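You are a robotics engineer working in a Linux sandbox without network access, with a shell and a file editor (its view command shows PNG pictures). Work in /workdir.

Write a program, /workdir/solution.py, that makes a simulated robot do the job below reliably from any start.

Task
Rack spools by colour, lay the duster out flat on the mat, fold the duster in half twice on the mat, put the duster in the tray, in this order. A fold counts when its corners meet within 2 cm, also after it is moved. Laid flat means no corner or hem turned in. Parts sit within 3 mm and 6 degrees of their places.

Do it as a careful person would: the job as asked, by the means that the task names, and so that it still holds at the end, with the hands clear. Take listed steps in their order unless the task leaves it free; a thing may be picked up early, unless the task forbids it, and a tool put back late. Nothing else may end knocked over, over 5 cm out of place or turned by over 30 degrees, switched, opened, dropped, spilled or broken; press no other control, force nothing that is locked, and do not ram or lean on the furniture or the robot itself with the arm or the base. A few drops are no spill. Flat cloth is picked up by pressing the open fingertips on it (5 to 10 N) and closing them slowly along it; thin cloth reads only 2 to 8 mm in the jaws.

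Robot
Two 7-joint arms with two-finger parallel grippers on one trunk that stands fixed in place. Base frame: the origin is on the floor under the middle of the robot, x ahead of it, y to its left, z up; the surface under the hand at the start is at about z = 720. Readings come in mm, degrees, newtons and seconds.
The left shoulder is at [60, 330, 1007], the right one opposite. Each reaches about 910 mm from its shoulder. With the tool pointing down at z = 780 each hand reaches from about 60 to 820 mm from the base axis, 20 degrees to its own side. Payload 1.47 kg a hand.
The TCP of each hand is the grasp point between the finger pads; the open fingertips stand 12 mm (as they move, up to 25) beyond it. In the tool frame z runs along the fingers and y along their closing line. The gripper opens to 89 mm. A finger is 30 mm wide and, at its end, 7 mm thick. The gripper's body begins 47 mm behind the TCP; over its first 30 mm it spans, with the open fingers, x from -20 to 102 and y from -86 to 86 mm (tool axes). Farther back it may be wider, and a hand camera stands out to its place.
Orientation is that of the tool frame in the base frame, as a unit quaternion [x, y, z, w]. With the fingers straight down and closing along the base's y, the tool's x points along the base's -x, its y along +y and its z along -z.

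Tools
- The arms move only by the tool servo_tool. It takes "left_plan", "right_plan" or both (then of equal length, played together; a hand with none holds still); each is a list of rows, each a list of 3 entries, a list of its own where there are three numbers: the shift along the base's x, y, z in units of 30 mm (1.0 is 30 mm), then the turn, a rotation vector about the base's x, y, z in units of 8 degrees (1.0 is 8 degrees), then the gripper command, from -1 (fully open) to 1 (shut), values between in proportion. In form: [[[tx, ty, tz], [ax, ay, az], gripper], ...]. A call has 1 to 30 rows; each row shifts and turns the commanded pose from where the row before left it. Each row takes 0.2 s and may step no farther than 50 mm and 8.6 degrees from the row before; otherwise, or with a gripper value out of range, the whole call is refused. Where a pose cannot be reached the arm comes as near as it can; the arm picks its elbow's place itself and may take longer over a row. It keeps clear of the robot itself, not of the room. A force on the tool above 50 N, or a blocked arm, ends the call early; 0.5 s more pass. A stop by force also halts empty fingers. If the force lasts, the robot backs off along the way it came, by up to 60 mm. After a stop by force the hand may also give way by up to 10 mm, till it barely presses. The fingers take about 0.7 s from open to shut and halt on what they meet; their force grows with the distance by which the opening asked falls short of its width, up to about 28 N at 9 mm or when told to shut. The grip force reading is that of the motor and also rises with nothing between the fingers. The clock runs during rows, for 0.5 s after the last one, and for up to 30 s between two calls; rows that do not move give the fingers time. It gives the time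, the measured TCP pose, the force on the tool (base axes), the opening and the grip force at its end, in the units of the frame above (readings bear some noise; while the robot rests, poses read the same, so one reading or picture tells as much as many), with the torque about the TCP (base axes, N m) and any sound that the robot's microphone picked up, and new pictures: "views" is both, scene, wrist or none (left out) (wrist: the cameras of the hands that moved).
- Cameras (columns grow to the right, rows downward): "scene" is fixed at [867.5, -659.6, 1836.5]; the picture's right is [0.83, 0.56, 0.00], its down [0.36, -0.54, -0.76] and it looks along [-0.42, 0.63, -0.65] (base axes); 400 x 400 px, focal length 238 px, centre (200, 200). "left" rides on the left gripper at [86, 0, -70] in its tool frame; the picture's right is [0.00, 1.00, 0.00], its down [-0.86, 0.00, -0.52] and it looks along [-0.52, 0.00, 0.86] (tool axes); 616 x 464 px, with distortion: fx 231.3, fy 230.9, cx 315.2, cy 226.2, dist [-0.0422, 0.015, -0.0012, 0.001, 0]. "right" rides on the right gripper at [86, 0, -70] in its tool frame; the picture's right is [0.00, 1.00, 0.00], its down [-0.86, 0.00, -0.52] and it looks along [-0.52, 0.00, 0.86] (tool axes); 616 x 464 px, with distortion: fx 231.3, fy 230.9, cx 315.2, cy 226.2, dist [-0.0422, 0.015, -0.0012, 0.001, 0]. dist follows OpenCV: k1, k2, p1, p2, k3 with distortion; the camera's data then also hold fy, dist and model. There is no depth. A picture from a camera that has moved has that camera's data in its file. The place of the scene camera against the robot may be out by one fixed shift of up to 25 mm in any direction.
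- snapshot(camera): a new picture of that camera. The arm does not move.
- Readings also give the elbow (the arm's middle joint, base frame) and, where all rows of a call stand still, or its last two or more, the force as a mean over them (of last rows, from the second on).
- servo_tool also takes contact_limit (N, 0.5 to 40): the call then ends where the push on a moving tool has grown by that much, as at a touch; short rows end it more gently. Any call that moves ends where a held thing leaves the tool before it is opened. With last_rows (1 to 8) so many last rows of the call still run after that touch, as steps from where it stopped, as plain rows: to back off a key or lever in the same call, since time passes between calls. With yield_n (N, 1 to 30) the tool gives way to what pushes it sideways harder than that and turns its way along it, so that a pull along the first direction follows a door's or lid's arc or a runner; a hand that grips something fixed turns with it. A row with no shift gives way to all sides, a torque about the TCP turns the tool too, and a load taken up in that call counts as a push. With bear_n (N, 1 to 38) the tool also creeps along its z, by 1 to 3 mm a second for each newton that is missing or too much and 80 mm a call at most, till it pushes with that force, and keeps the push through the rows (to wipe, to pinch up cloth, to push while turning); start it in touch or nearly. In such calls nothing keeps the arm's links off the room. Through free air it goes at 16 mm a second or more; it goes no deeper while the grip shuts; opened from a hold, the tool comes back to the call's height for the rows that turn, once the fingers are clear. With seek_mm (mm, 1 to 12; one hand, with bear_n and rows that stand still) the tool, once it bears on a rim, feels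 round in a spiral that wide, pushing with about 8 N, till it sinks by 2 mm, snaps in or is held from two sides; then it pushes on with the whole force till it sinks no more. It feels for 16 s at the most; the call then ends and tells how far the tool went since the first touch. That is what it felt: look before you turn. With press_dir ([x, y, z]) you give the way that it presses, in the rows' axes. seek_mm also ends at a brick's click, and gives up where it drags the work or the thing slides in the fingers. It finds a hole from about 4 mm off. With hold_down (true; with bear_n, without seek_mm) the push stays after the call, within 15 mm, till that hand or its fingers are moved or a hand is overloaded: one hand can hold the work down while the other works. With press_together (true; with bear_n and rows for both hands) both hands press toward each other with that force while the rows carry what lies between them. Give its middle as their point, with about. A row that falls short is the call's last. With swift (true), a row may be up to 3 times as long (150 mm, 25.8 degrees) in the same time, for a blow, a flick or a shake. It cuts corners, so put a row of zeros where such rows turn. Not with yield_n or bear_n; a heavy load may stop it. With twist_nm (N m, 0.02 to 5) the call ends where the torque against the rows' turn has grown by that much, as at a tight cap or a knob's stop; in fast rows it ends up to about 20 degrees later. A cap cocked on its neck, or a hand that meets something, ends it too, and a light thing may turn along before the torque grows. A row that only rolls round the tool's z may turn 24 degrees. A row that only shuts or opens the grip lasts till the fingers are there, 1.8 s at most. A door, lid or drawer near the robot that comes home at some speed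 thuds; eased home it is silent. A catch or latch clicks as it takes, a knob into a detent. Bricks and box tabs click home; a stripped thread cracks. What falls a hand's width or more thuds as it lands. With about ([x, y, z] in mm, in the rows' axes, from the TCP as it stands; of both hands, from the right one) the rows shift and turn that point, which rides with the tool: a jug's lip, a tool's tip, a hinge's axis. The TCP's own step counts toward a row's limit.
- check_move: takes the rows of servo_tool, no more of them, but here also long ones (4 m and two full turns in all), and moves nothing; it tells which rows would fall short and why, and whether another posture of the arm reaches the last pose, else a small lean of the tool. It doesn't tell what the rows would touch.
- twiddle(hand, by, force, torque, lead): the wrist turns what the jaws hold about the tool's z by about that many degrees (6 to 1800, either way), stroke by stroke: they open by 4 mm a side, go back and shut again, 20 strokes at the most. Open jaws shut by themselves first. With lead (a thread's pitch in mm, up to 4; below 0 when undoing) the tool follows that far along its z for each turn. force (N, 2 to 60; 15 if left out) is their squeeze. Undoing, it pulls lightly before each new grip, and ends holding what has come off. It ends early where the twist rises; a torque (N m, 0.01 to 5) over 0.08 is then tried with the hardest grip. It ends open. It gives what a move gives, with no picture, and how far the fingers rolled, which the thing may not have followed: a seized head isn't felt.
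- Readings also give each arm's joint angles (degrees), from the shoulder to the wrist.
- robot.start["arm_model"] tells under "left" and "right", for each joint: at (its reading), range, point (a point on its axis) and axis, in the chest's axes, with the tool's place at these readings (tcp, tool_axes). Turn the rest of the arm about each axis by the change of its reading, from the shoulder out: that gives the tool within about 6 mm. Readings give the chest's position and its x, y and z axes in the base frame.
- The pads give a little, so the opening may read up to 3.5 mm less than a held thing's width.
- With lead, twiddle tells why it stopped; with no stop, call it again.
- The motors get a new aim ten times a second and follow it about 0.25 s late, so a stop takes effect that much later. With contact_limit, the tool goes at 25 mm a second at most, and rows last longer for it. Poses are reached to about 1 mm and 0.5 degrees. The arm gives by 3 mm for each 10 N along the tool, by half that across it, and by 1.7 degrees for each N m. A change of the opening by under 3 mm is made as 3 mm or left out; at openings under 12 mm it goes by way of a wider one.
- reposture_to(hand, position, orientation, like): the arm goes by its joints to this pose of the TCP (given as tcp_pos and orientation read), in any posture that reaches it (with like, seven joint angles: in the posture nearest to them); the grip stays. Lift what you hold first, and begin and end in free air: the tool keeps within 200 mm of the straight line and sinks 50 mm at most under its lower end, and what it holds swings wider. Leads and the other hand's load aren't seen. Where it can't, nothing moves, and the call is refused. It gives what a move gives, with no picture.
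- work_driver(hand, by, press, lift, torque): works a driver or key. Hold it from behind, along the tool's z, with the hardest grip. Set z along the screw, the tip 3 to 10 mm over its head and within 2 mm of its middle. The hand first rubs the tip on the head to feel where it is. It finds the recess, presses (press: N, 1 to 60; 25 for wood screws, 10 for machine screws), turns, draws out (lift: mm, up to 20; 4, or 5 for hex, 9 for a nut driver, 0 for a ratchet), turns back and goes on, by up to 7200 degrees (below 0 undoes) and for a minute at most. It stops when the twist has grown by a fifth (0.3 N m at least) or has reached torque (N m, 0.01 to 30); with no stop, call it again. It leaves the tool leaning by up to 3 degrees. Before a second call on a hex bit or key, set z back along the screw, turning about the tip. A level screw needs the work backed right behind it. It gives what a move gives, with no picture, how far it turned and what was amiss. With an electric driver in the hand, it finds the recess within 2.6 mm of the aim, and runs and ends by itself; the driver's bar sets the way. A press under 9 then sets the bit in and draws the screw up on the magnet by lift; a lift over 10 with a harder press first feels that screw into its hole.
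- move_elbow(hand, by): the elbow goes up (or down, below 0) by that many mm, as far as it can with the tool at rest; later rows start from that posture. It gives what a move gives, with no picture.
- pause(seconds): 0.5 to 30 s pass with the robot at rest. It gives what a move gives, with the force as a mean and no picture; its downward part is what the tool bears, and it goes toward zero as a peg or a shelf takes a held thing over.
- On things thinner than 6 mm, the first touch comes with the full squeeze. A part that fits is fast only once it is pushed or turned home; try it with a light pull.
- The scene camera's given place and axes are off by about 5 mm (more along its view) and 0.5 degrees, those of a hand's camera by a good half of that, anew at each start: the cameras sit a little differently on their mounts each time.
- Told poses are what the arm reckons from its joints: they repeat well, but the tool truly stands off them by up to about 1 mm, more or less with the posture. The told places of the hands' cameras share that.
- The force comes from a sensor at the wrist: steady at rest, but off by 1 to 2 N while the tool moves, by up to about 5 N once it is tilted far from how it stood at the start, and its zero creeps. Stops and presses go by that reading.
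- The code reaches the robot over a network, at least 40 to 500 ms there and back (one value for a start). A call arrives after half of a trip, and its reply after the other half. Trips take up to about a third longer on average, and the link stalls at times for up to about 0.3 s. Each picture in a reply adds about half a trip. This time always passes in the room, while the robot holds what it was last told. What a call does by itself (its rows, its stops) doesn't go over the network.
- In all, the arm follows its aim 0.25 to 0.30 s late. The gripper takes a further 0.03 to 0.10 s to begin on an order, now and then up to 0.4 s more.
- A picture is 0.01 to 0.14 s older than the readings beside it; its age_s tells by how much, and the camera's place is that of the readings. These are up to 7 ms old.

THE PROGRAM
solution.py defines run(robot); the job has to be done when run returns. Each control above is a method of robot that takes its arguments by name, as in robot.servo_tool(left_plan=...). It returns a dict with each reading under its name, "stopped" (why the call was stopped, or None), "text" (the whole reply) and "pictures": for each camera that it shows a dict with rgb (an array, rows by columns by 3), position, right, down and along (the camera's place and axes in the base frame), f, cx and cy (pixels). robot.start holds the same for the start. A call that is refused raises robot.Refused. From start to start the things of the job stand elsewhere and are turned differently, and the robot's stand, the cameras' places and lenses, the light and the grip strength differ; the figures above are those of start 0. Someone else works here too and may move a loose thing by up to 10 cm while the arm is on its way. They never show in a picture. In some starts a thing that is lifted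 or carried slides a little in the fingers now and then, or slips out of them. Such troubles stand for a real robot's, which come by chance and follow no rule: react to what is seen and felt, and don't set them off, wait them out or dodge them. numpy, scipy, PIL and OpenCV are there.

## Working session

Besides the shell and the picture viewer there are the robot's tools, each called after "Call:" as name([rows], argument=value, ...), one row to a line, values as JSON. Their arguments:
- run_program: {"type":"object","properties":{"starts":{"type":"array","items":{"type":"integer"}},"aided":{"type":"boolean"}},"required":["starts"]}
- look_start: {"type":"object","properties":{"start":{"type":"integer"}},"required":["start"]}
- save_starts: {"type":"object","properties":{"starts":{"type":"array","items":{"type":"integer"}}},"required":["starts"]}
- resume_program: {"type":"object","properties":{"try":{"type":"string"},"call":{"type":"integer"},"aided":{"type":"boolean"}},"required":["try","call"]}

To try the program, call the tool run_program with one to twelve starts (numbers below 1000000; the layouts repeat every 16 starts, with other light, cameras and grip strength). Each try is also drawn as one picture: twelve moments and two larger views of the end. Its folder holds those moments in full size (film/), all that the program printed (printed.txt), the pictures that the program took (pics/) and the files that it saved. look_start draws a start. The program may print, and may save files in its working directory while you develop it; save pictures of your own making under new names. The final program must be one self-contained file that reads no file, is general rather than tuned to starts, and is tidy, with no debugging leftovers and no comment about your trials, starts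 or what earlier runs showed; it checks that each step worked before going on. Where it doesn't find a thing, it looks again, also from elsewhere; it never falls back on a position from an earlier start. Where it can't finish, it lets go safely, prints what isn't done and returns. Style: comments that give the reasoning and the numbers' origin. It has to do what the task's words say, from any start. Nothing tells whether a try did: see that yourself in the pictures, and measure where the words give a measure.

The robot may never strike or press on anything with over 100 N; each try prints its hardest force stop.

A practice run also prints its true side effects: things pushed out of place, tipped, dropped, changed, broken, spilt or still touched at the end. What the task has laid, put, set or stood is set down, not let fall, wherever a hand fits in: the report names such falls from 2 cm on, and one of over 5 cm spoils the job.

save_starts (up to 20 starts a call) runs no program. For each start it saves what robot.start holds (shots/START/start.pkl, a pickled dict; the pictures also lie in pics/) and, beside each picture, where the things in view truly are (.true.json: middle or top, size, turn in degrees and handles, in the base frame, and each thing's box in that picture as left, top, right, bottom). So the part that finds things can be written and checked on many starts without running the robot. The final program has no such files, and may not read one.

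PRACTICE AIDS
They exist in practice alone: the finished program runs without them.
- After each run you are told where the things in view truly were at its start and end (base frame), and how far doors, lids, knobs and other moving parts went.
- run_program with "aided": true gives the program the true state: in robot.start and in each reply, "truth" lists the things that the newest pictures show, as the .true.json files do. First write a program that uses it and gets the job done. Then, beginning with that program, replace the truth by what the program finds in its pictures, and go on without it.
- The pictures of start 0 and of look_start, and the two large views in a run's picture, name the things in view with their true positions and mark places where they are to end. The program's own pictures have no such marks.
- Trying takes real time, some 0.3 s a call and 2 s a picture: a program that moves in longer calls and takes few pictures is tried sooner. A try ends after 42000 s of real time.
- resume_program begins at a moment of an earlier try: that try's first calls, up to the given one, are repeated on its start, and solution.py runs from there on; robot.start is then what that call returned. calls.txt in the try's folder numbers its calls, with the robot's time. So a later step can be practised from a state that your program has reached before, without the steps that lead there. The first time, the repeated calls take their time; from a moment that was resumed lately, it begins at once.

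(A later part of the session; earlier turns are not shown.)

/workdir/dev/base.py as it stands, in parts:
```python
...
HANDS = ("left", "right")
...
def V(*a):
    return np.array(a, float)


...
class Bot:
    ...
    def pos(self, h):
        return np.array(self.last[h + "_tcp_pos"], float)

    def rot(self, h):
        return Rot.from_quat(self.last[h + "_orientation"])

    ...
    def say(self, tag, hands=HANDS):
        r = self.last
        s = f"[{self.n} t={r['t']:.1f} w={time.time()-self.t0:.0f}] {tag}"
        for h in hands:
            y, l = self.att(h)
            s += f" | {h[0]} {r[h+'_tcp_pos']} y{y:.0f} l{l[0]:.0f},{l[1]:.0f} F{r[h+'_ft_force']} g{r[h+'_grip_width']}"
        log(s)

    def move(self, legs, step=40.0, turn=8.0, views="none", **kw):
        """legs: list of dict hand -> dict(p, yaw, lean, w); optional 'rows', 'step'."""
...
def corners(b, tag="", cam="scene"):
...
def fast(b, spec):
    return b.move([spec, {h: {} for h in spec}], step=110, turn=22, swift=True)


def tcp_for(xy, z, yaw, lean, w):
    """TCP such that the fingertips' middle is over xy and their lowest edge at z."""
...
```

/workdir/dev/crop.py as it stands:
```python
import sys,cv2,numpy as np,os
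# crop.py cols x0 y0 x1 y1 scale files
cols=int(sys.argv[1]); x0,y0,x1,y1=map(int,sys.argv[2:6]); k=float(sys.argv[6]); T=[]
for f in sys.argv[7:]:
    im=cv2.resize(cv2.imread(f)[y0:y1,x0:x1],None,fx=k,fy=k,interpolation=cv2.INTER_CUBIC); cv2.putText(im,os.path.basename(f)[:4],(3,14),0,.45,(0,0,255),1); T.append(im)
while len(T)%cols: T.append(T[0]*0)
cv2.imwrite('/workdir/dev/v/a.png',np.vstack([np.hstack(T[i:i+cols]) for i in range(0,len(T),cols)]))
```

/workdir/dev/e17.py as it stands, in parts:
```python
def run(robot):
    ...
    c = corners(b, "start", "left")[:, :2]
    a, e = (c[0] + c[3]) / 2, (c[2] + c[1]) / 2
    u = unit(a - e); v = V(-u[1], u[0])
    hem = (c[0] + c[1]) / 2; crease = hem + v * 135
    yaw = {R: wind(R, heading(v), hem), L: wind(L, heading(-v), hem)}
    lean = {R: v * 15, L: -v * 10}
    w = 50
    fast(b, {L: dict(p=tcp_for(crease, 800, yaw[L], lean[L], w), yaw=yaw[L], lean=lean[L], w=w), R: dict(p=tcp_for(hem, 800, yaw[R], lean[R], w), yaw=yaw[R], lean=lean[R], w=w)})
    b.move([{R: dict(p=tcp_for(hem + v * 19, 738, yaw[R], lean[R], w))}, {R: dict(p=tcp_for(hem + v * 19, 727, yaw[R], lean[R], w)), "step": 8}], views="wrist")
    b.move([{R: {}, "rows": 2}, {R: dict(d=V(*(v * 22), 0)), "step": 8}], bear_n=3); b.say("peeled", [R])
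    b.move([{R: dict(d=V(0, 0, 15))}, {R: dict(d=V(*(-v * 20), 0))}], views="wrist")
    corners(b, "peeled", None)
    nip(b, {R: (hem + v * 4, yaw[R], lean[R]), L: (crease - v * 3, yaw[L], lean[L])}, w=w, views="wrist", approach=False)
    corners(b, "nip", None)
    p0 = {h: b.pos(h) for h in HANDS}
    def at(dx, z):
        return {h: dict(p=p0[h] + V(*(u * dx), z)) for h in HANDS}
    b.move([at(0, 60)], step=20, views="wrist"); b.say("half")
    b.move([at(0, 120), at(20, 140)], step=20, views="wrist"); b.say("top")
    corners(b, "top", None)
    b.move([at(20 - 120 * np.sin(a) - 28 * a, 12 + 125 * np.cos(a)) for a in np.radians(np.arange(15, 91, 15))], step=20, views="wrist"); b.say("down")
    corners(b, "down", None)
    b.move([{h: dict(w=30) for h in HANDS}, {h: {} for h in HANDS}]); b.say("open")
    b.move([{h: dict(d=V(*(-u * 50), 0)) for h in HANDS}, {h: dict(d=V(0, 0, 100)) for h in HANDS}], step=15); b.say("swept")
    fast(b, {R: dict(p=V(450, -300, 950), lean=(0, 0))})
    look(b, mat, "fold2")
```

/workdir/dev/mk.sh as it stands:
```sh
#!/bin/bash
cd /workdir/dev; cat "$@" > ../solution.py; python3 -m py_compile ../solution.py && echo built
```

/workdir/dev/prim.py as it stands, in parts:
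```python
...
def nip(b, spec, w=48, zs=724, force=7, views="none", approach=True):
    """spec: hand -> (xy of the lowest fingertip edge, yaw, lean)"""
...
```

View /workdir/dev/v/a.png

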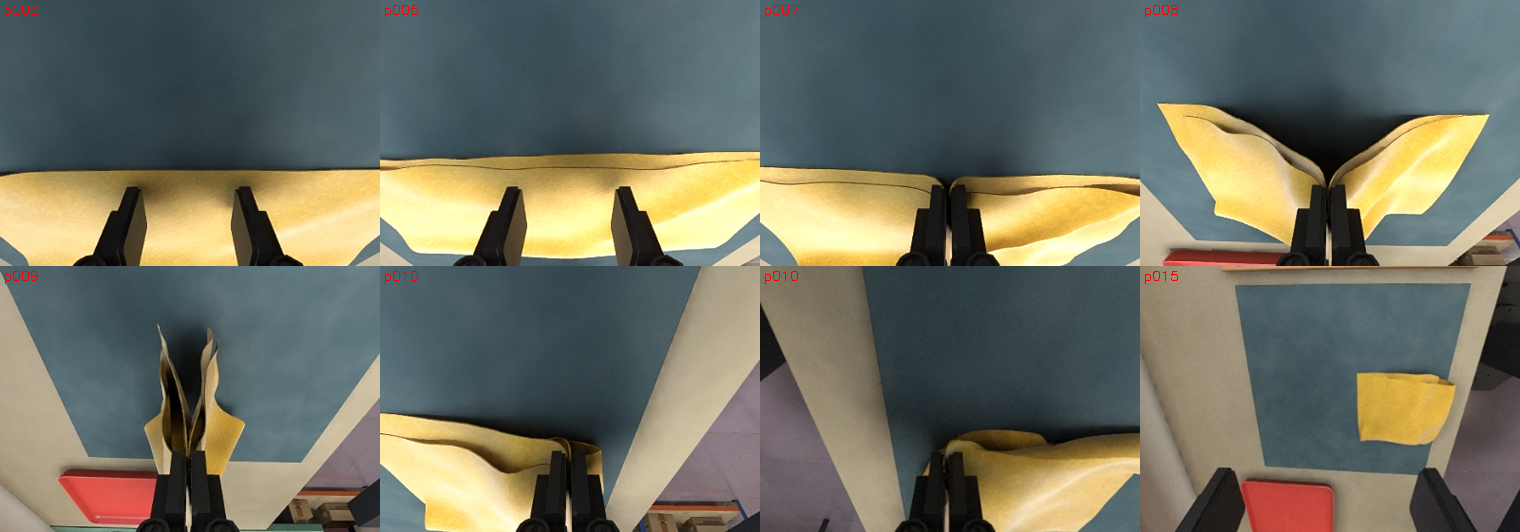

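```bash
cd /workdir; python3 - <<'EOF'
s=open('dev/e17.py').read()
a=s.index("    p0 = {h: b.pos(h)"); e=s.index("    fast(b, {R: dict(p=V(450")
s=s[:a]+'''    tip = {h: b.pos(h)[:2] + b.rot(h).apply([0, 0, 26])[:2] for h in HANDS}
    def at(dx, z, tilt=0):
        return {h: dict(p=tcp_for(tip[h] + u * dx, 724 + z, yaw[h], lean[h] + u * tilt, 0), lean=lean[h] + u * tilt) for h in HANDS}
    b.move([at(0, 120), at(40, 135)], step=20, views="wrist"); b.say("top")
    corners(b, "top", None)
    b.move([at(40 - dx, z, t) for dx, z, t in ((30, 115, 5), (90, 85, 15), (140, 45, 30), (170, 12, 40), (190, 10, 40))], step=20, views="wrist"); b.say("down")
    corners(b, "down", None)
    b.move([{h: dict(w=30) for h in HANDS}, {h: {} for h in HANDS}]); b.say("open")
    b.move([{h: dict(d=V(*(-u * 40), 8)) for h in HANDS}, {h: dict(d=V(0, 0, 100)) for h in HANDS}], step=15); b.say("swept")
'''+s[e:]
open('dev/e17.py','w').write(s)
EOF
dev/mk.sh base.py vis.py prim.py e17.py
```

```text
built
```

Call:
resume_program(try="027_start0", call=107, aided=true)

```text
start 0: the program ran to its end; ended at 257 s after 15 calls; force stops 0; side effects: none; picture: runs/029_start0/film.png
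truly, at the start (base frame, mm): spool middle [555.0, -374.0, 746.0], turned -101.0 degrees; spool middle [434.0, -334.0, 746.0], turned -98.0 degrees; spool middle [573.0, -455.0, 746.0], turned 7.0 degrees; spool middle [548.0, -297.0, 746.0], turned 128.0 degrees; spool middle [487.0, -427.0, 746.0], turned 179.0 degrees; spool middle [679.0, -333.0, 746.0], turned 95.0 degrees; duster middle [516.0, 349.0, 737.0], its own corners [[547.0, 467.0, 721.0], [516.0, 372.0, 720.0], [438.0, 277.0, 721.0], [550.0, 338.0, 721.0]], 26% lying open; mat top [600.0, 25.0, 723.0], turned -90.0 degrees; duster tray top [730.0, 350.0, 724.0], turned -90.0 degrees; spool rack middle [605.0, -205.0, 749.0], turned -90.0 degrees
truly, at the end (base frame, mm): spool middle [555.0, -374.0, 746.0], turned -101.0 degrees; spool middle [434.0, -334.0, 746.0], turned -98.0 degrees; spool middle [573.0, -455.0, 746.0], turned 7.0 degrees; spool middle [548.0, -297.0, 746.0], turned 128.0 degrees; spool middle [487.0, -427.0, 746.0], turned 179.0 degrees; spool middle [679.0, -333.0, 746.0], turned 95.0 degrees; duster middle [528.0, 45.0, 732.0], its own corners [[608.0, -26.0, 724.0], [607.0, -5.0, 724.0], [582.0, -17.0, 724.0], [597.0, -8.0, 726.0]], 27% lying open; mat top [600.0, 25.0, 723.0], turned -90.0 degrees; duster tray top [730.0, 350.0, 724.0], turned -90.0 degrees; spool rack middle [605.0, -205.0, 749.0], turned -90.0 degrees; blue shorts middle [604.0, -748.0, 740.0], its own corners (two of the hem, then the upper outer ends) [[666.0, -824.0, 751.0], [566.0, -755.0, 721.0], [669.0, -736.0, 722.0], [642.0, -843.0, 730.0]], the middle of its top edge [714.0, -804.0, 723.0], 25% lying open
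```

```bash
cd /workdir; cut -c1-200 runs/029*/log.txt; python3 dev/crop.py 4 115 60 515 340 0.95 $(ls runs/029*/p[0-9]*_right.png | tail -3) $(ls runs/029*/p[0-9]*_left.png | tail -1)
```

```text
   C start [[750, -9, 724], [455, -26, 724], [454, -30, 727], [748, -14, 724]] top 737.0 open 0.52
[4 t=229.7 w=10] peeled | r [599.9, 17.7, 750.5] y-267 l-1,15 F[-0.4, -0.1, 2.6] g48.3
   C peeled [[751, -9, 724], [455, -26, 724], [459, -25, 727], [743, -7, 725]] top 734.0 open 0.52
[7 t=240.5 w=54] nip w50 | r [602.8, -0.9, 751.6] y-267 l-0,15 F[-1.0, 0.6, 7.8] g3.1 | l [596.7, 100.3, 750.9] y273 l1,-10 F[-1.2, -1.2, 7.3] g2.1
   C nip [[736, -14, 724], [477, -19, 724], [480, -19, 728], [724, -6, 725]] top 747.0 open 0.43
[8 t=243.4 w=67] top | l [635.7, 104.5, 881.8] y273 l0,-10 F[0.5, -1.7, -0.1] g2.1 | r [641.4, 0.0, 881.4] y-267 l-1,15 F[-0.3, 1.4, -0.4] g2.8
   C top [[651, -20, 724], [630, -16, 726], [614, -9, 732], [663, -6, 740]] top 874.0 open 0.13
   ! 9 right hand out of reach, approached as far as the arm can: row 13 (row 13: joint 2, 7 at its end (1 is at the shoulder); short by 7.0 mm and 1.0 degrees)
[9 t=247.7 w=86] down | l [451.0, 91.9, 763.3] y273 l41,-8 F[2.0, -2.1, -1.2] g2.1 | r [461.9, -9.7, 768.7] y-266 l38,17 F[-0.1, 0.9, 0.0] g2.8
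   C down [[607, -26, 724], [606, -5, 724], [581, -16, 724], [596, -8, 726]] top 763.0 open 0.25
[10 t=249.2 w=93] open | l [450.8, 91.7, 763.0] y273 l41,-8 F[2.0, -1.7, -1.1] g30.1 | r [462.4, -9.7, 768.8] y-266 l38,17 F[0.0, 0.5, -0.2] g30.1
   ! 11 right hand out of reach, approached as far as the arm can: row 2 (row 2: joint 2, 7 at its end (1 is at the shoulder); short by 15.0 mm and 1.0 degrees)
[11 t=250.4 w=97] swept | l [424.1, 90.7, 768.5] y273 l41,-8 F[1.9, -1.7, -1.2] g30.1 | r [450.4, -12.0, 771.4] y-266 l38,17 F[0.6, 0.3, 0.1] g30.1
   C fold2 [[608, -26, 724], [607, -5, 724], [582, -17, 724], [597, -8, 726]] top 750.0 open 0.27
```

View /workdir/dev/v/a.png

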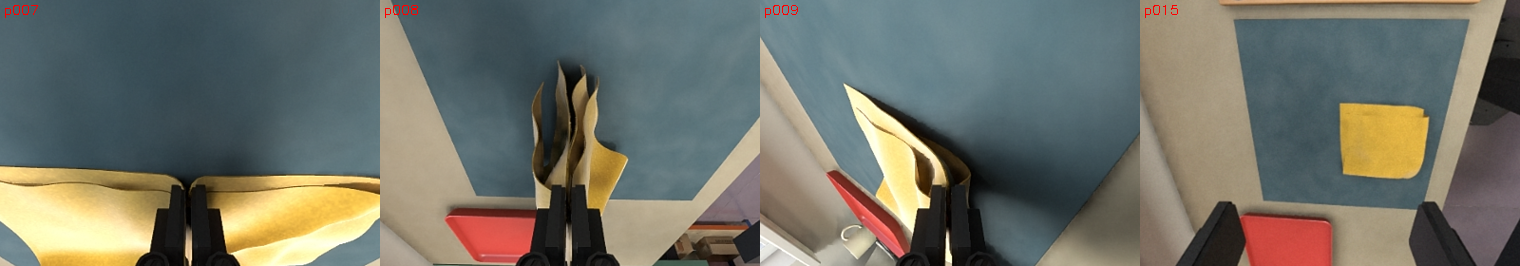

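```bash
cd /workdir; python3 - <<'EOF'
s=open('dev/e17.py').read()
a=s.index("    b.move([{R: dict(p=tcp_for(hem + v * 19, 738"); e=s.index("    nip(b, {R:")
s=s[:a]+s[e:]
s=s.replace("(hem + v * 4,","(hem + v * 2,").replace("at(0, 120), at(40, 135)","at(0, 60)], step=20, views='wrist'); b.move([at(0, 120), at(65, 132)").replace("at(40 - dx, z, t)","at(65 - dx, z, t * 0.6)")
open('dev/e18.py','w').write(s)
EOF
dev/mk.sh base.py vis.py prim.py e18.py
```

```text
built
```

Call:
resume_program(try="027_start0", call=107, aided=true)

```text
start 0: the program ran to its end; ended at 254 s after 12 calls; force stops 0; side effects: none; picture: runs/030_start0/film.png
truly, at the start (base frame, mm): spool middle [555.0, -374.0, 746.0], turned -101.0 degrees; spool middle [434.0, -334.0, 746.0], turned -98.0 degrees; spool middle [573.0, -455.0, 746.0], turned 7.0 degrees; spool middle [548.0, -297.0, 746.0], turned 128.0 degrees; spool middle [487.0, -427.0, 746.0], turned 179.0 degrees; spool middle [679.0, -333.0, 746.0], turned 95.0 degrees; duster middle [516.0, 349.0, 737.0], its own corners [[547.0, 467.0, 721.0], [516.0, 372.0, 720.0], [438.0, 277.0, 721.0], [550.0, 338.0, 721.0]], 26% lying open; mat top [600.0, 25.0, 723.0], turned -90.0 degrees; duster tray top [730.0, 350.0, 724.0], turned -90.0 degrees; spool rack middle [605.0, -205.0, 749.0], turned -90.0 degrees
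truly, at the end (base frame, mm): spool middle [555.0, -374.0, 746.0], turned -101.0 degrees; spool middle [434.0, -334.0, 746.0], turned -98.0 degrees; spool middle [573.0, -455.0, 746.0], turned 7.0 degrees; spool middle [548.0, -297.0, 746.0], turned 128.0 degrees; spool middle [487.0, -427.0, 746.0], turned 179.0 degrees; spool middle [679.0, -333.0, 746.0], turned 95.0 degrees; duster middle [548.0, 60.0, 733.0], its own corners [[625.0, 2.0, 727.0], [590.0, 68.0, 724.0], [601.0, -25.0, 724.0], [604.0, -14.0, 724.0]], 29% lying open; mat top [600.0, 25.0, 723.0], turned -90.0 degrees; duster tray top [730.0, 350.0, 724.0], turned -90.0 degrees; spool rack middle [605.0, -205.0, 749.0], turned -90.0 degrees; blue shorts middle [604.0, -748.0, 740.0], its own corners (two of the hem, then the upper outer ends) [[666.0, -824.0, 751.0], [566.0, -755.0, 721.0], [669.0, -736.0, 722.0], [642.0, -843.0, 730.0]], the middle of its top edge [714.0, -804.0, 723.0], 25% lying open
```

```bash
cd /workdir; cut -c1-200 runs/030*/log.txt; python3 dev/crop.py 5 145 40 485 320 0.9 $(ls runs/030*/p[0-9]*_right.png | tail -4) $(ls runs/030*/p[0-9]*_left.png | tail -1)
```

```text
   C start [[750, -9, 724], [455, -26, 724], [454, -30, 727], [748, -14, 724]] top 737.0 open 0.52
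[4 t=235.5 w=40] nip w50 | r [601.6, -3.5, 751.9] y-267 l-0,15 F[-2.6, 0.8, 7.4] g2.1 | l [598.4, 100.6, 750.9] y273 l1,-10 F[0.9, -1.4, 7.1] g2.4
   C nip [[743, -6, 724], [468, -20, 724], [477, -25, 725], [726, -15, 724]] top 742.0 open 0.47
[6 t=239.8 w=61] top | l [663.1, 104.4, 884.9] y273 l0,-10 F[0.5, -0.5, 0.0] g2.4 | r [666.4, 0.6, 884.8] y-267 l-1,15 F[0.0, 0.5, -0.4] g2.1
   C top [[668, 4, 724], [590, 68, 724], [650, -16, 736], [658, 1, 734]] top 872.0 open 0.14
[7 t=244.5 w=84] down | l [463.3, 92.7, 762.4] y273 l25,-9 F[1.6, -1.4, -0.6] g2.4 | r [467.0, -11.4, 764.3] y-267 l23,16 F[0.0, 0.5, 0.1] g2.1
   C down [[624, 4, 726], [590, 68, 724], [601, -25, 724], [603, -12, 724]] top 755.0 open 0.29
[8 t=246.1 w=90] open | l [463.6, 92.7, 762.4] y273 l25,-9 F[1.4, -1.1, -0.5] g30.4 | r [466.9, -11.4, 764.2] y-267 l23,17 F[0.2, 0.3, -0.3] g30.1
[9 t=248.8 w=92] swept | l [423.6, 90.3, 870.4] y273 l25,-9 F[1.4, -0.9, -1.0] g30.4 | r [426.8, -13.8, 872.4] y-267 l23,17 F[0.1, 0.3, 0.1] g30.1
   ! 11 left hand out of reach, approached as far as the arm can: row 10 (row 10: joint 1 at its end (1 is at the shoulder); short by 7.0 mm and 5.0 degrees)
   C fold2 [[625, 2, 727], [590, 68, 724], [601, -25, 724], [604, -14, 724]] top 755.0 open 0.29
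```

View /workdir/dev/v/a.png

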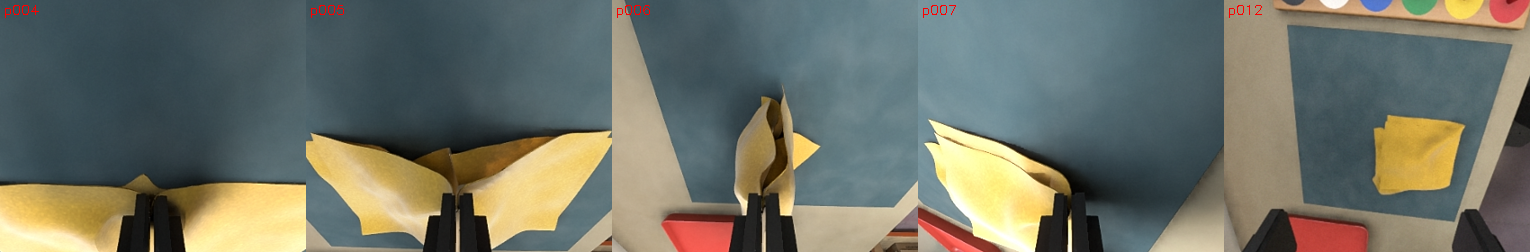

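```bash
cd /workdir; python3 - <<'EOF'
s=open('dev/e18.py').read()
a=s.index("    nip(b, {R:"); e=s.index("    tip = {h:")
s=s[:a]+'''    nip(b, {L: (crease - v * 3, yaw[L], lean[L])}, w=w, approach=False)
    b.move([{R: dict(p=tcp_for(hem + v * 20, 765, yaw[R], lean[R], w))}], views="wrist")
    corners(b, "nip", None)
    for k in range(2):
        b.move([{L: dict(d=V(0, 0, 15))}, {R: {}}], step=10, views="wrist")
        c = corners(b, "up", None)[:, :2]
    hem = (c[0] + c[1]) / 2
    b.move([{R: dict(p=tcp_for(hem + v * 19, 729, yaw[R], lean[R], w)), "step": 12}], views="wrist"); b.say("astride")
    b.move([{R: dict(w=18, p=tcp_for(hem + v * 19, 727, yaw[R], lean[R], 18)), "rows": 3}, {R: dict(w=0)}], views="wrist"); b.say("shut")
    corners(b, "shut", None)
'''+s[e:]
open('dev/e19.py','w').write(s)
EOF
dev/mk.sh base.py vis.py prim.py e19.py
```

```text
built
```

Call:
resume_program(try="027_start0", call=107, aided=true)

```text
start 0: the program ran to its end; ended at 267 s after 18 calls; force stops 0; side effects: none; picture: runs/031_start0/film.png
truly, at the start (base frame, mm): spool middle [555.0, -374.0, 746.0], turned -101.0 degrees; spool middle [434.0, -334.0, 746.0], turned -98.0 degrees; spool middle [573.0, -455.0, 746.0], turned 7.0 degrees; spool middle [548.0, -297.0, 746.0], turned 128.0 degrees; spool middle [487.0, -427.0, 746.0], turned 179.0 degrees; spool middle [679.0, -333.0, 746.0], turned 95.0 degrees; duster middle [516.0, 349.0, 737.0], its own corners [[547.0, 467.0, 721.0], [516.0, 372.0, 720.0], [438.0, 277.0, 721.0], [550.0, 338.0, 721.0]], 26% lying open; mat top [600.0, 25.0, 723.0], turned -90.0 degrees; duster tray top [730.0, 350.0, 724.0], turned -90.0 degrees; spool rack middle [605.0, -205.0, 749.0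], turned -90.0 degrees
truly, at the end (base frame, mm): spool middle [555.0, -374.0, 746.0], turned -101.0 degrees; spool middle [434.0, -334.0, 746.0], turned -98.0 degrees; spool middle [573.0, -455.0, 746.0], turned 7.0 degrees; spool middle [548.0, -297.0, 746.0], turned 128.0 degrees; spool middle [487.0, -427.0, 746.0], turned 179.0 degrees; spool middle [679.0, -333.0, 746.0], turned 95.0 degrees; duster middle [542.0, 66.0, 732.0], its own corners [[642.0, 49.0, 724.0], [569.0, 91.0, 724.0], [601.0, -15.0, 724.0], [602.0, -8.0, 724.0]], 31% lying open; mat top [600.0, 25.0, 723.0], turned -90.0 degrees; duster tray top [730.0, 350.0, 724.0], turned -90.0 degrees; spool rack middle [605.0, -205.0, 749.0], turned -90.0 degrees; blue shorts middle [604.0, -748.0, 740.0], its own corners (two of the hem, then the upper outer ends) [[666.0, -824.0, 751.0], [566.0, -755.0, 721.0], [669.0, -736.0, 722.0], [642.0, -843.0, 730.0]], the middle of its top edge [714.0, -804.0, 723.0], 25% lying open
```

```bash
cd /workdir; cut -c1-200 runs/031*/log.txt; python3 dev/crop.py 5 145 60 485 320 0.9 $(ls runs/031*/p[0-9]*_right.png | tail -8) $(ls runs/031*/p[0-9]*_left.png | tail -1)
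```

```text
   C start [[750, -9, 724], [455, -26, 724], [454, -30, 727], [748, -14, 724]] top 737.0 open 0.52
[4 t=235.3 w=34] nip w50 | l [596.7, 100.4, 750.8] y273 l1,-10 F[-2.2, 0.6, 6.8] g2.4
   C nip [[747, 4, 724], [455, 1, 724], [455, 5, 725], [742, 3, 724]] top 740.0 open 0.47
   C up [[746, 5, 724], [455, 1, 724], [454, 5, 725], [741, 4, 724]] top 750.0 open 0.46
   C up [[744, 8, 724], [455, 1, 724], [454, 5, 725], [739, 7, 725]] top 764.0 open 0.46
[8 t=241.1 w=58] astride | l [596.0, 102.6, 776.5] y273 l1,-10 F[0.4, -0.4, -0.3] g2.4 | r [599.3, 18.0, 755.2] y-267 l-1,15 F[-0.1, -0.1, -0.4] g48.3
[9 t=248.6 w=88] shut | l [596.0, 102.6, 776.5] y273 l1,-10 F[0.4, -0.3, -0.4] g2.4 | r [598.6, 16.2, 755.7] y-267 l-1,15 F[-0.1, 0.4, -0.1] g2.1
   C shut [[744, 8, 724], [455, 1, 724], [467, -6, 726], [730, -1, 724]] top 764.0 open 0.46
[11 t=252.7 w=109] top | l [660.4, 106.2, 883.9] y273 l1,-10 F[0.4, -0.6, 0.1] g2.4 | r [663.3, 19.5, 885.3] y-267 l-1,15 F[-0.2, 0.7, -0.4] g2.1
   C top [[683, 45, 724], [575, 88, 724], [661, 5, 728], [676, 13, 729]] top 881.0 open 0.15
[12 t=257.2 w=131] down | l [460.7, 95.4, 763.5] y273 l24,-9 F[1.6, -1.1, -0.5] g2.4 | r [463.4, 8.9, 763.0] y-267 l23,16 F[0.4, 0.5, -0.2] g2.1
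   C down [[639, 49, 728], [569, 91, 724], [601, -15, 724], [603, -5, 724]] top 759.0 open 0.29
[13 t=259.0 w=137] open | l [460.9, 95.2, 762.5] y273 l24,-9 F[1.3, -1.2, -0.5] g30.4 | r [463.6, 8.9, 763.2] y-267 l23,16 F[0.3, 0.5, 0.1] g30.1
   ! 14 right hand out of reach, approached as far as the arm can: row 3 (row 3: joint 2, 7 at its end (1 is at the shoulder); short by 15.0 mm and 0.0 degrees)
[14 t=260.3 w=140] swept | l [421.0, 92.8, 771.6] y273 l25,-9 F[1.2, -1.1, -0.9] g30.4 | r [437.8, 6.5, 768.1] y-266 l23,17 F[0.4, 0.2, 0.0] g30.1
   C fold2 [[642, 49, 724], [569, 91, 724], [601, -15, 724], [602, -8, 724]] top 756.0 open 0.31
```

View /workdir/dev/v/a.png

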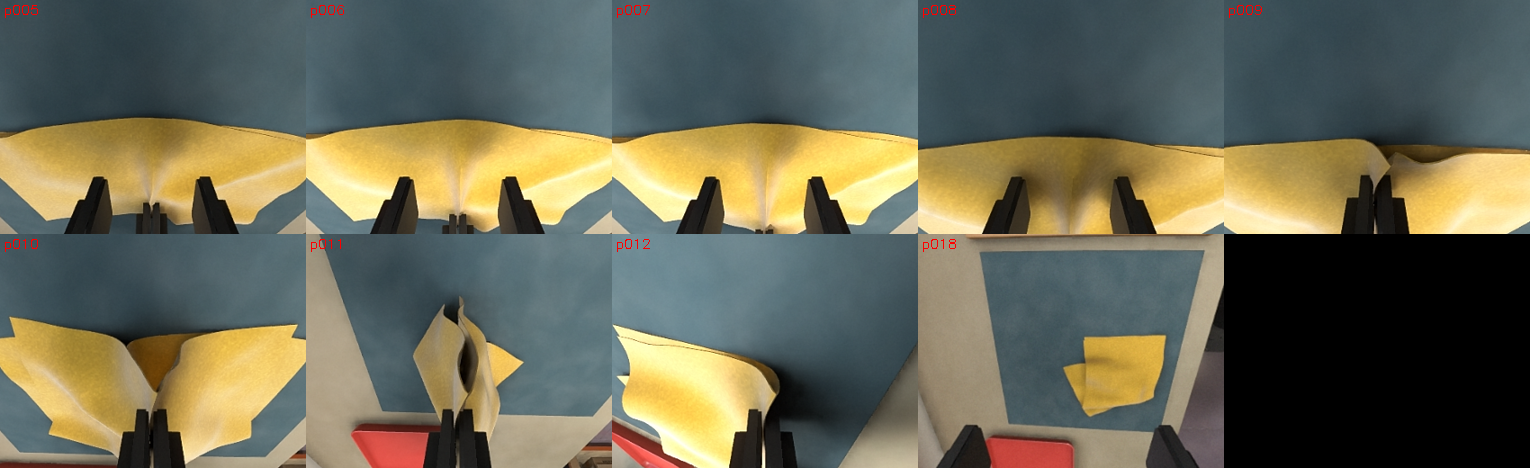

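```bash
cd /workdir && ls && ls dev runs && cat dev/base.py
```

```text
__pycache__
dev
pics
runs
shots
solution.py
start0
dev:
base.py
crop.py
e1.py
e13.py
e14.py
e15.py
e16.py
e17.py
e18.py
e19.py
e2.py
e3.py
e4.py
e5.py
e6.py
e7.py
e8.py
e9.py
mk.sh
mont.py
off.py
prim.py
r.sh
t1.py
t2.py
top.py
v
vis.py
zoom.py

runs:
002_start0
003_start0
003_start4
003_start7
003_start8
004_start0
004_start1
004_start10
004_start6
004_start7
004_start9
005_start0
005_start10
005_start7
005_start9
006_start0
007_start0
008_start0
009_start0
010_start0
011_start10
011_start15
011_start2
011_start5
011_start6
011_start9
012_start0
013_start0
014_start0
015_start0
016_start0
017_start0
018_start0
019_start0
020_start0
021_start0
022_start0
023_start0
024_start0
025_start0
026_start0
027_start0
028_start0
029_start0
030_start0
031_start0
import time
import numpy as np
import cv2
from scipy.spatial.transform import Rotation as Rot

HANDS = ("left", "right")
DOWN = Rot.from_quat([0, 1, 0, 0])
UP = np.array([0.0, 0.0, 1.0])
SHOULDER = {"left": np.array([60.0, 330.0, 1007.0]), "right": np.array([60.0, -330.0, 1007.0])}


def log(*a):
    with open("log.txt", "a") as f:
        print(*a, file=f)


def save_pic(name, p, r):
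    import pickle
    ok, buf = cv2.imencode(".png", p["rgb"][:, :, ::-1])
    open("p" + name + ".png", "wb").write(buf.tobytes())
    d = {k: (v.tolist() if hasattr(v, "tolist") else v) for k, v in p.items() if k != "rgb"}
    d["truth"] = r.get("truth")
    import json
    json.dump(d, open("p" + name + ".json", "w"))


def V(*a):
    return np.array(a, float)


def unit(v):
    return np.asarray(v, float) / (np.linalg.norm(v) + 1e-12)


def heading(v):
    return float(np.degrees(np.arctan2(v[1], v[0])))


def direction(deg):
    return V(np.cos(np.radians(deg)), np.sin(np.radians(deg)))


def attitude(yaw, lean=(0, 0)):
    """yaw: heading of the camera's look; lean: xy vector, the way (and degrees) the fingertips swing out."""
    return Rot.from_rotvec([lean[1], -lean[0], 0], degrees=True) * Rot.from_euler("z", yaw, degrees=True) * DOWN


def split_attitude(r):
    z = r.apply([0, 0, 1])
    lean = unit(z[:2]) * np.degrees(np.arccos(np.clip(-z[2], -1, 1)))
    x = (Rot.from_rotvec([lean[1], -lean[0], 0], degrees=True).inv() * r).apply([-1, 0, 0])
    return heading(x), lean


def gcmd(w):
    return float(np.clip(1 - 2 * w / 89.0, -1, 1))


def wind(h, yaw, p):
    """The yaw's value within the one turn that the last joint allows."""
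    az = heading(np.asarray(p[:2]) - SHOULDER[h][:2])
    rel = (yaw - az) % 360
    return az + rel - (0 if h == "left" else 360)


def wrist_distance(h, p, lean):
    z = attitude(0, lean).apply([0, 0, 1])
    w = np.asarray(p, float) - 247 * z - SHOULDER[h]
    side = w - (w @ z) * z
    return float(np.linalg.norm(w - 76 * unit(side)))


def lean_for(h, p, limit=622, along=None):
    out = unit(np.asarray(p[:2], float) - SHOULDER[h][:2])
    if along is not None:
        out = along * np.sign(along @ out)
    for a in range(0, 91, 2):
        if wrist_distance(h, p, out * a) <= limit:
            break
    return out * a


class Bot:
    def __init__(self, robot):
        self.robot = robot
        self.last = self.seen = robot.start
        if "left_tcp_pos" not in robot.start:
            self.last = robot.pause(seconds=0.5)
            robot.start.update({k: v for k, v in self.last.items() if k not in ("pictures", "truth")})
        self.width = {h: (89.0 if robot.start[h + "_grip_width"] > 85 else 0.0 if robot.start[h + "_grip_width"] < 12 else robot.start[h + "_grip_width"]) for h in HANDS}
        self.n = 0
        self.t0 = time.time()

    def pos(self, h):
        return np.array(self.last[h + "_tcp_pos"], float)

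    def rot(self, h):
        return Rot.from_quat(self.last[h + "_orientation"])

    def att(self, h):
        yaw, lean = split_attitude(self.rot(h))
        az = heading(self.pos(h)[:2] - SHOULDER[h][:2])
        j7 = self.last[h + "_joint angles"][6]
        guess = az + (180 + j7) * (1 if h == "left" else -1)
        return yaw + 360 * round((guess - yaw) / 360), lean

    def call(self, name, **kw):
        r = getattr(self.robot, name)(**kw)
        self.n += 1
        if r.get("pictures"):
            self.seen = r
            for c, p in r["pictures"].items():
                save_pic(f"{self.n:03d}_{c}", p, r)
        if name in ("snapshot", "check_move"):
            return r
        self.last = r
        extra = [l for l in self.last["text"].split("\n") if not l.startswith(("left_", "right_", "chest", "t:", "left joints", "right joints"))]
        if extra and extra[0] != "taken":
            log("   !", self.n, " ".join(extra)[:230])
        return self.last

    def say(self, tag, hands=HANDS):
        r = self.last
        s = f"[{self.n} t={r['t']:.1f} w={time.time()-self.t0:.0f}] {tag}"
        for h in hands:
            y, l = self.att(h)
            s += f" | {h[0]} {r[h+'_tcp_pos']} y{y:.0f} l{l[0]:.0f},{l[1]:.0f} F{r[h+'_ft_force']} g{r[h+'_grip_width']}"
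        log(s)

    def move(self, legs, step=40.0, turn=8.0, views="none", **kw):
        """legs: list of dict hand -> dict(p, yaw, lean, w); optional 'rows', 'step'."""
        if isinstance(legs, dict):
            legs = [legs]
        hands = [h for h in HANDS if any(h in leg for leg in legs)]
        cur = {}
        for h in hands:
            yaw, lean = self.att(h)
            cur[h] = np.r_[self.pos(h), yaw, lean, self.width[h]]
        rows = {h: [] for h in hands}
        for leg in legs:
            goal = {}
            n = leg.get("rows", 1)
            for h in hands:
                g, d = cur[h].copy(), leg.get(h, {})
                if "p" in d: g[:3] = d["p"]
                if "z" in d: g[2] = d["z"]
                if "d" in d: g[:3] += d["d"]
                if "yaw" in d: g[3] = d["yaw"]
                if "lean" in d: g[4:6] = d["lean"]
                if "w" in d: g[6] = d["w"]
                if d.get("auto"): g[4:6] = lean_for(h, g[:3])
                goal[h] = g
                e = g - cur[h]
                n = max(n, int(np.ceil(np.linalg.norm(e[:3]) / leg.get("step", step))), int(np.ceil((abs(e[3]) + np.linalg.norm(e[4:6])) / turn)))
            for h in hands:
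                a = cur[h]
                for i in range(1, n + 1):
                    c = cur[h] + (goal[h] - cur[h]) * i / n
                    dr = (attitude(c[3], c[4:6]) * attitude(a[3], a[4:6]).inv()).as_rotvec(degrees=True)
                    rows[h].append([((c - a)[:3] / 30).tolist(), (dr / 8).tolist(), gcmd(c[6])])
                    a = c
                cur[h] = goal[h]
        total = len(rows[hands[0]])
        for i in range(0, total, 30):
            plan = {h + "_plan": rows[h][i:i + 30] for h in hands}
            r = self.call("servo_tool", views=views if i + 30 >= total else "none", **plan, **kw)
            for h in hands:
                self.width[h] = (1 - plan[h + "_plan"][-1][2]) * 44.5
            if r["stopped"]:
                break
        return r

    def snap(self, cam):
        return self.call("snapshot", camera=cam)["pictures"][cam]


def truth(r, name):
    return [x for x in (r.get("truth") or []) if x["name"] == name]


def corners(b, tag="", cam="scene"):
    if cam:
        b.snap(cam)
    d = truth(b.seen, "duster")
    if not d:
        log("   no duster in view"); return None
    d = d[0]
    log("   C", tag, [[int(v) for v in c] for c in d["own_corners"]], "top", d["top_z"], "open", d["lies_open"])
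    return np.array(d["own_corners"])


def pinch(b, spec, w=36, force=7, z0=756, views="none", rows=2):
    """spec: hand -> (xy, yaw[, lean])"""
    hs = list(spec)
    b.move([{h: dict(p=V(*spec[h][0], 850), yaw=wind(h, spec[h][1], spec[h][0]), lean=(spec[h] + ((0, 0),))[2], w=w) for h in hs}, {h: {} for h in hs}], step=100, turn=20, swift=True)
    b.move({h: dict(p=V(*spec[h][0], z0)) for h in hs}, views=views)
    for h in hs:
        b.move({h: dict(z=725)}, step=5, contact_limit=3); b.say("touch", [h])
        b.move([{h: {}, "rows": 2}, {h: dict(w=0), "rows": rows}], bear_n=force, views=views); b.say("shut", [h])


def stretch(b, limit=2.0, step=3.0, most=14):
    L, R = HANDS
    u = unit(b.pos(L) - b.pos(R)) * [1, 1, 0]
    for k in range(most):
        b.move([{L: dict(d=u * step), R: dict(d=-u * step)}, {L: {}, R: {}, "rows": 2}])
        f = (np.array(b.last["right_ft_force"]) - b.last["left_ft_force"]) @ u / 2
        log(f"   span {np.linalg.norm(b.pos(L)-b.pos(R)):.0f} f {f:.1f}")
        if f > limit:
            break


def tip_len(w):
    return float(np.interp(w, [0, 36, 50, 70, 84, 89], [26, 25, 23.5, 19.7, 15, 12]))


def fast(b, spec):
    return b.move([spec, {h: {} for h in spec}], step=110, turn=22, swift=True)


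def tcp_for(xy, z, yaw, lean, w):
    """TCP such that the fingertips' middle is over xy and their lowest edge at z."""
    R = attitude(yaw, lean)
    ax = R.as_matrix()
    tip = ax[:, 2] * tip_len(w)
    low = abs(ax[2, 0]) * 15 + abs(ax[2, 1]) * (w / 2 + 7)
    return V(xy[0] - tip[0], xy[1] - tip[1], z + low - tip[2])


def pinch2(b, h, xy, yaw, w=42, zs=724, force=7, lean=None, tries=3, inward=None, views="none", approach=True):
    xy = np.array(xy[:2], float)
    for k in range(tries):
        yw = wind(h, yaw, xy)
        ln = lean_for(h, V(*xy, 750), 632, along=direction(yaw)) if lean is None else lean
        if k == 0 and approach:
            if b.pos(h)[2] < 830:
                b.move({h: dict(z=840)})
            fast(b, {h: dict(p=tcp_for(xy, zs + 90, yw, ln, w), yaw=yw, lean=ln, w=w)})
        else:
            b.move([{h: dict(w=w)}, {h: dict(d=V(0, 0, 25))}, {h: dict(p=tcp_for(xy, zs + 25, yw, ln, w))}])
        b.move([{h: dict(p=tcp_for(xy, zs + 18, yw, ln, w))}, {h: dict(p=tcp_for(xy, zs + 1, yw, ln, w)), "step": 9}], views=views)
        b.move([{h: {}, "rows": 3}, {h: dict(w=0), "rows": 2}], bear_n=force, views=views)
        b.say(f"pinch w{w}", [h])
        if b.last[h + "_grip_width"] > 1.55:
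            return True
        w += 5
        if inward is not None:
            xy = xy + inward * 4
    return False


def holds(b, h):
    return b.last[h + "_grip_width"] > 0.5


def shake(b, h, amp=45, n=3):
    legs = []
    for k in range(n):
        legs += [{h: dict(d=V(0, 0, -amp))}, {h: dict(d=V(0, 0, amp))}]
    b.move(legs + [{h: {}}], step=150, swift=True)
```

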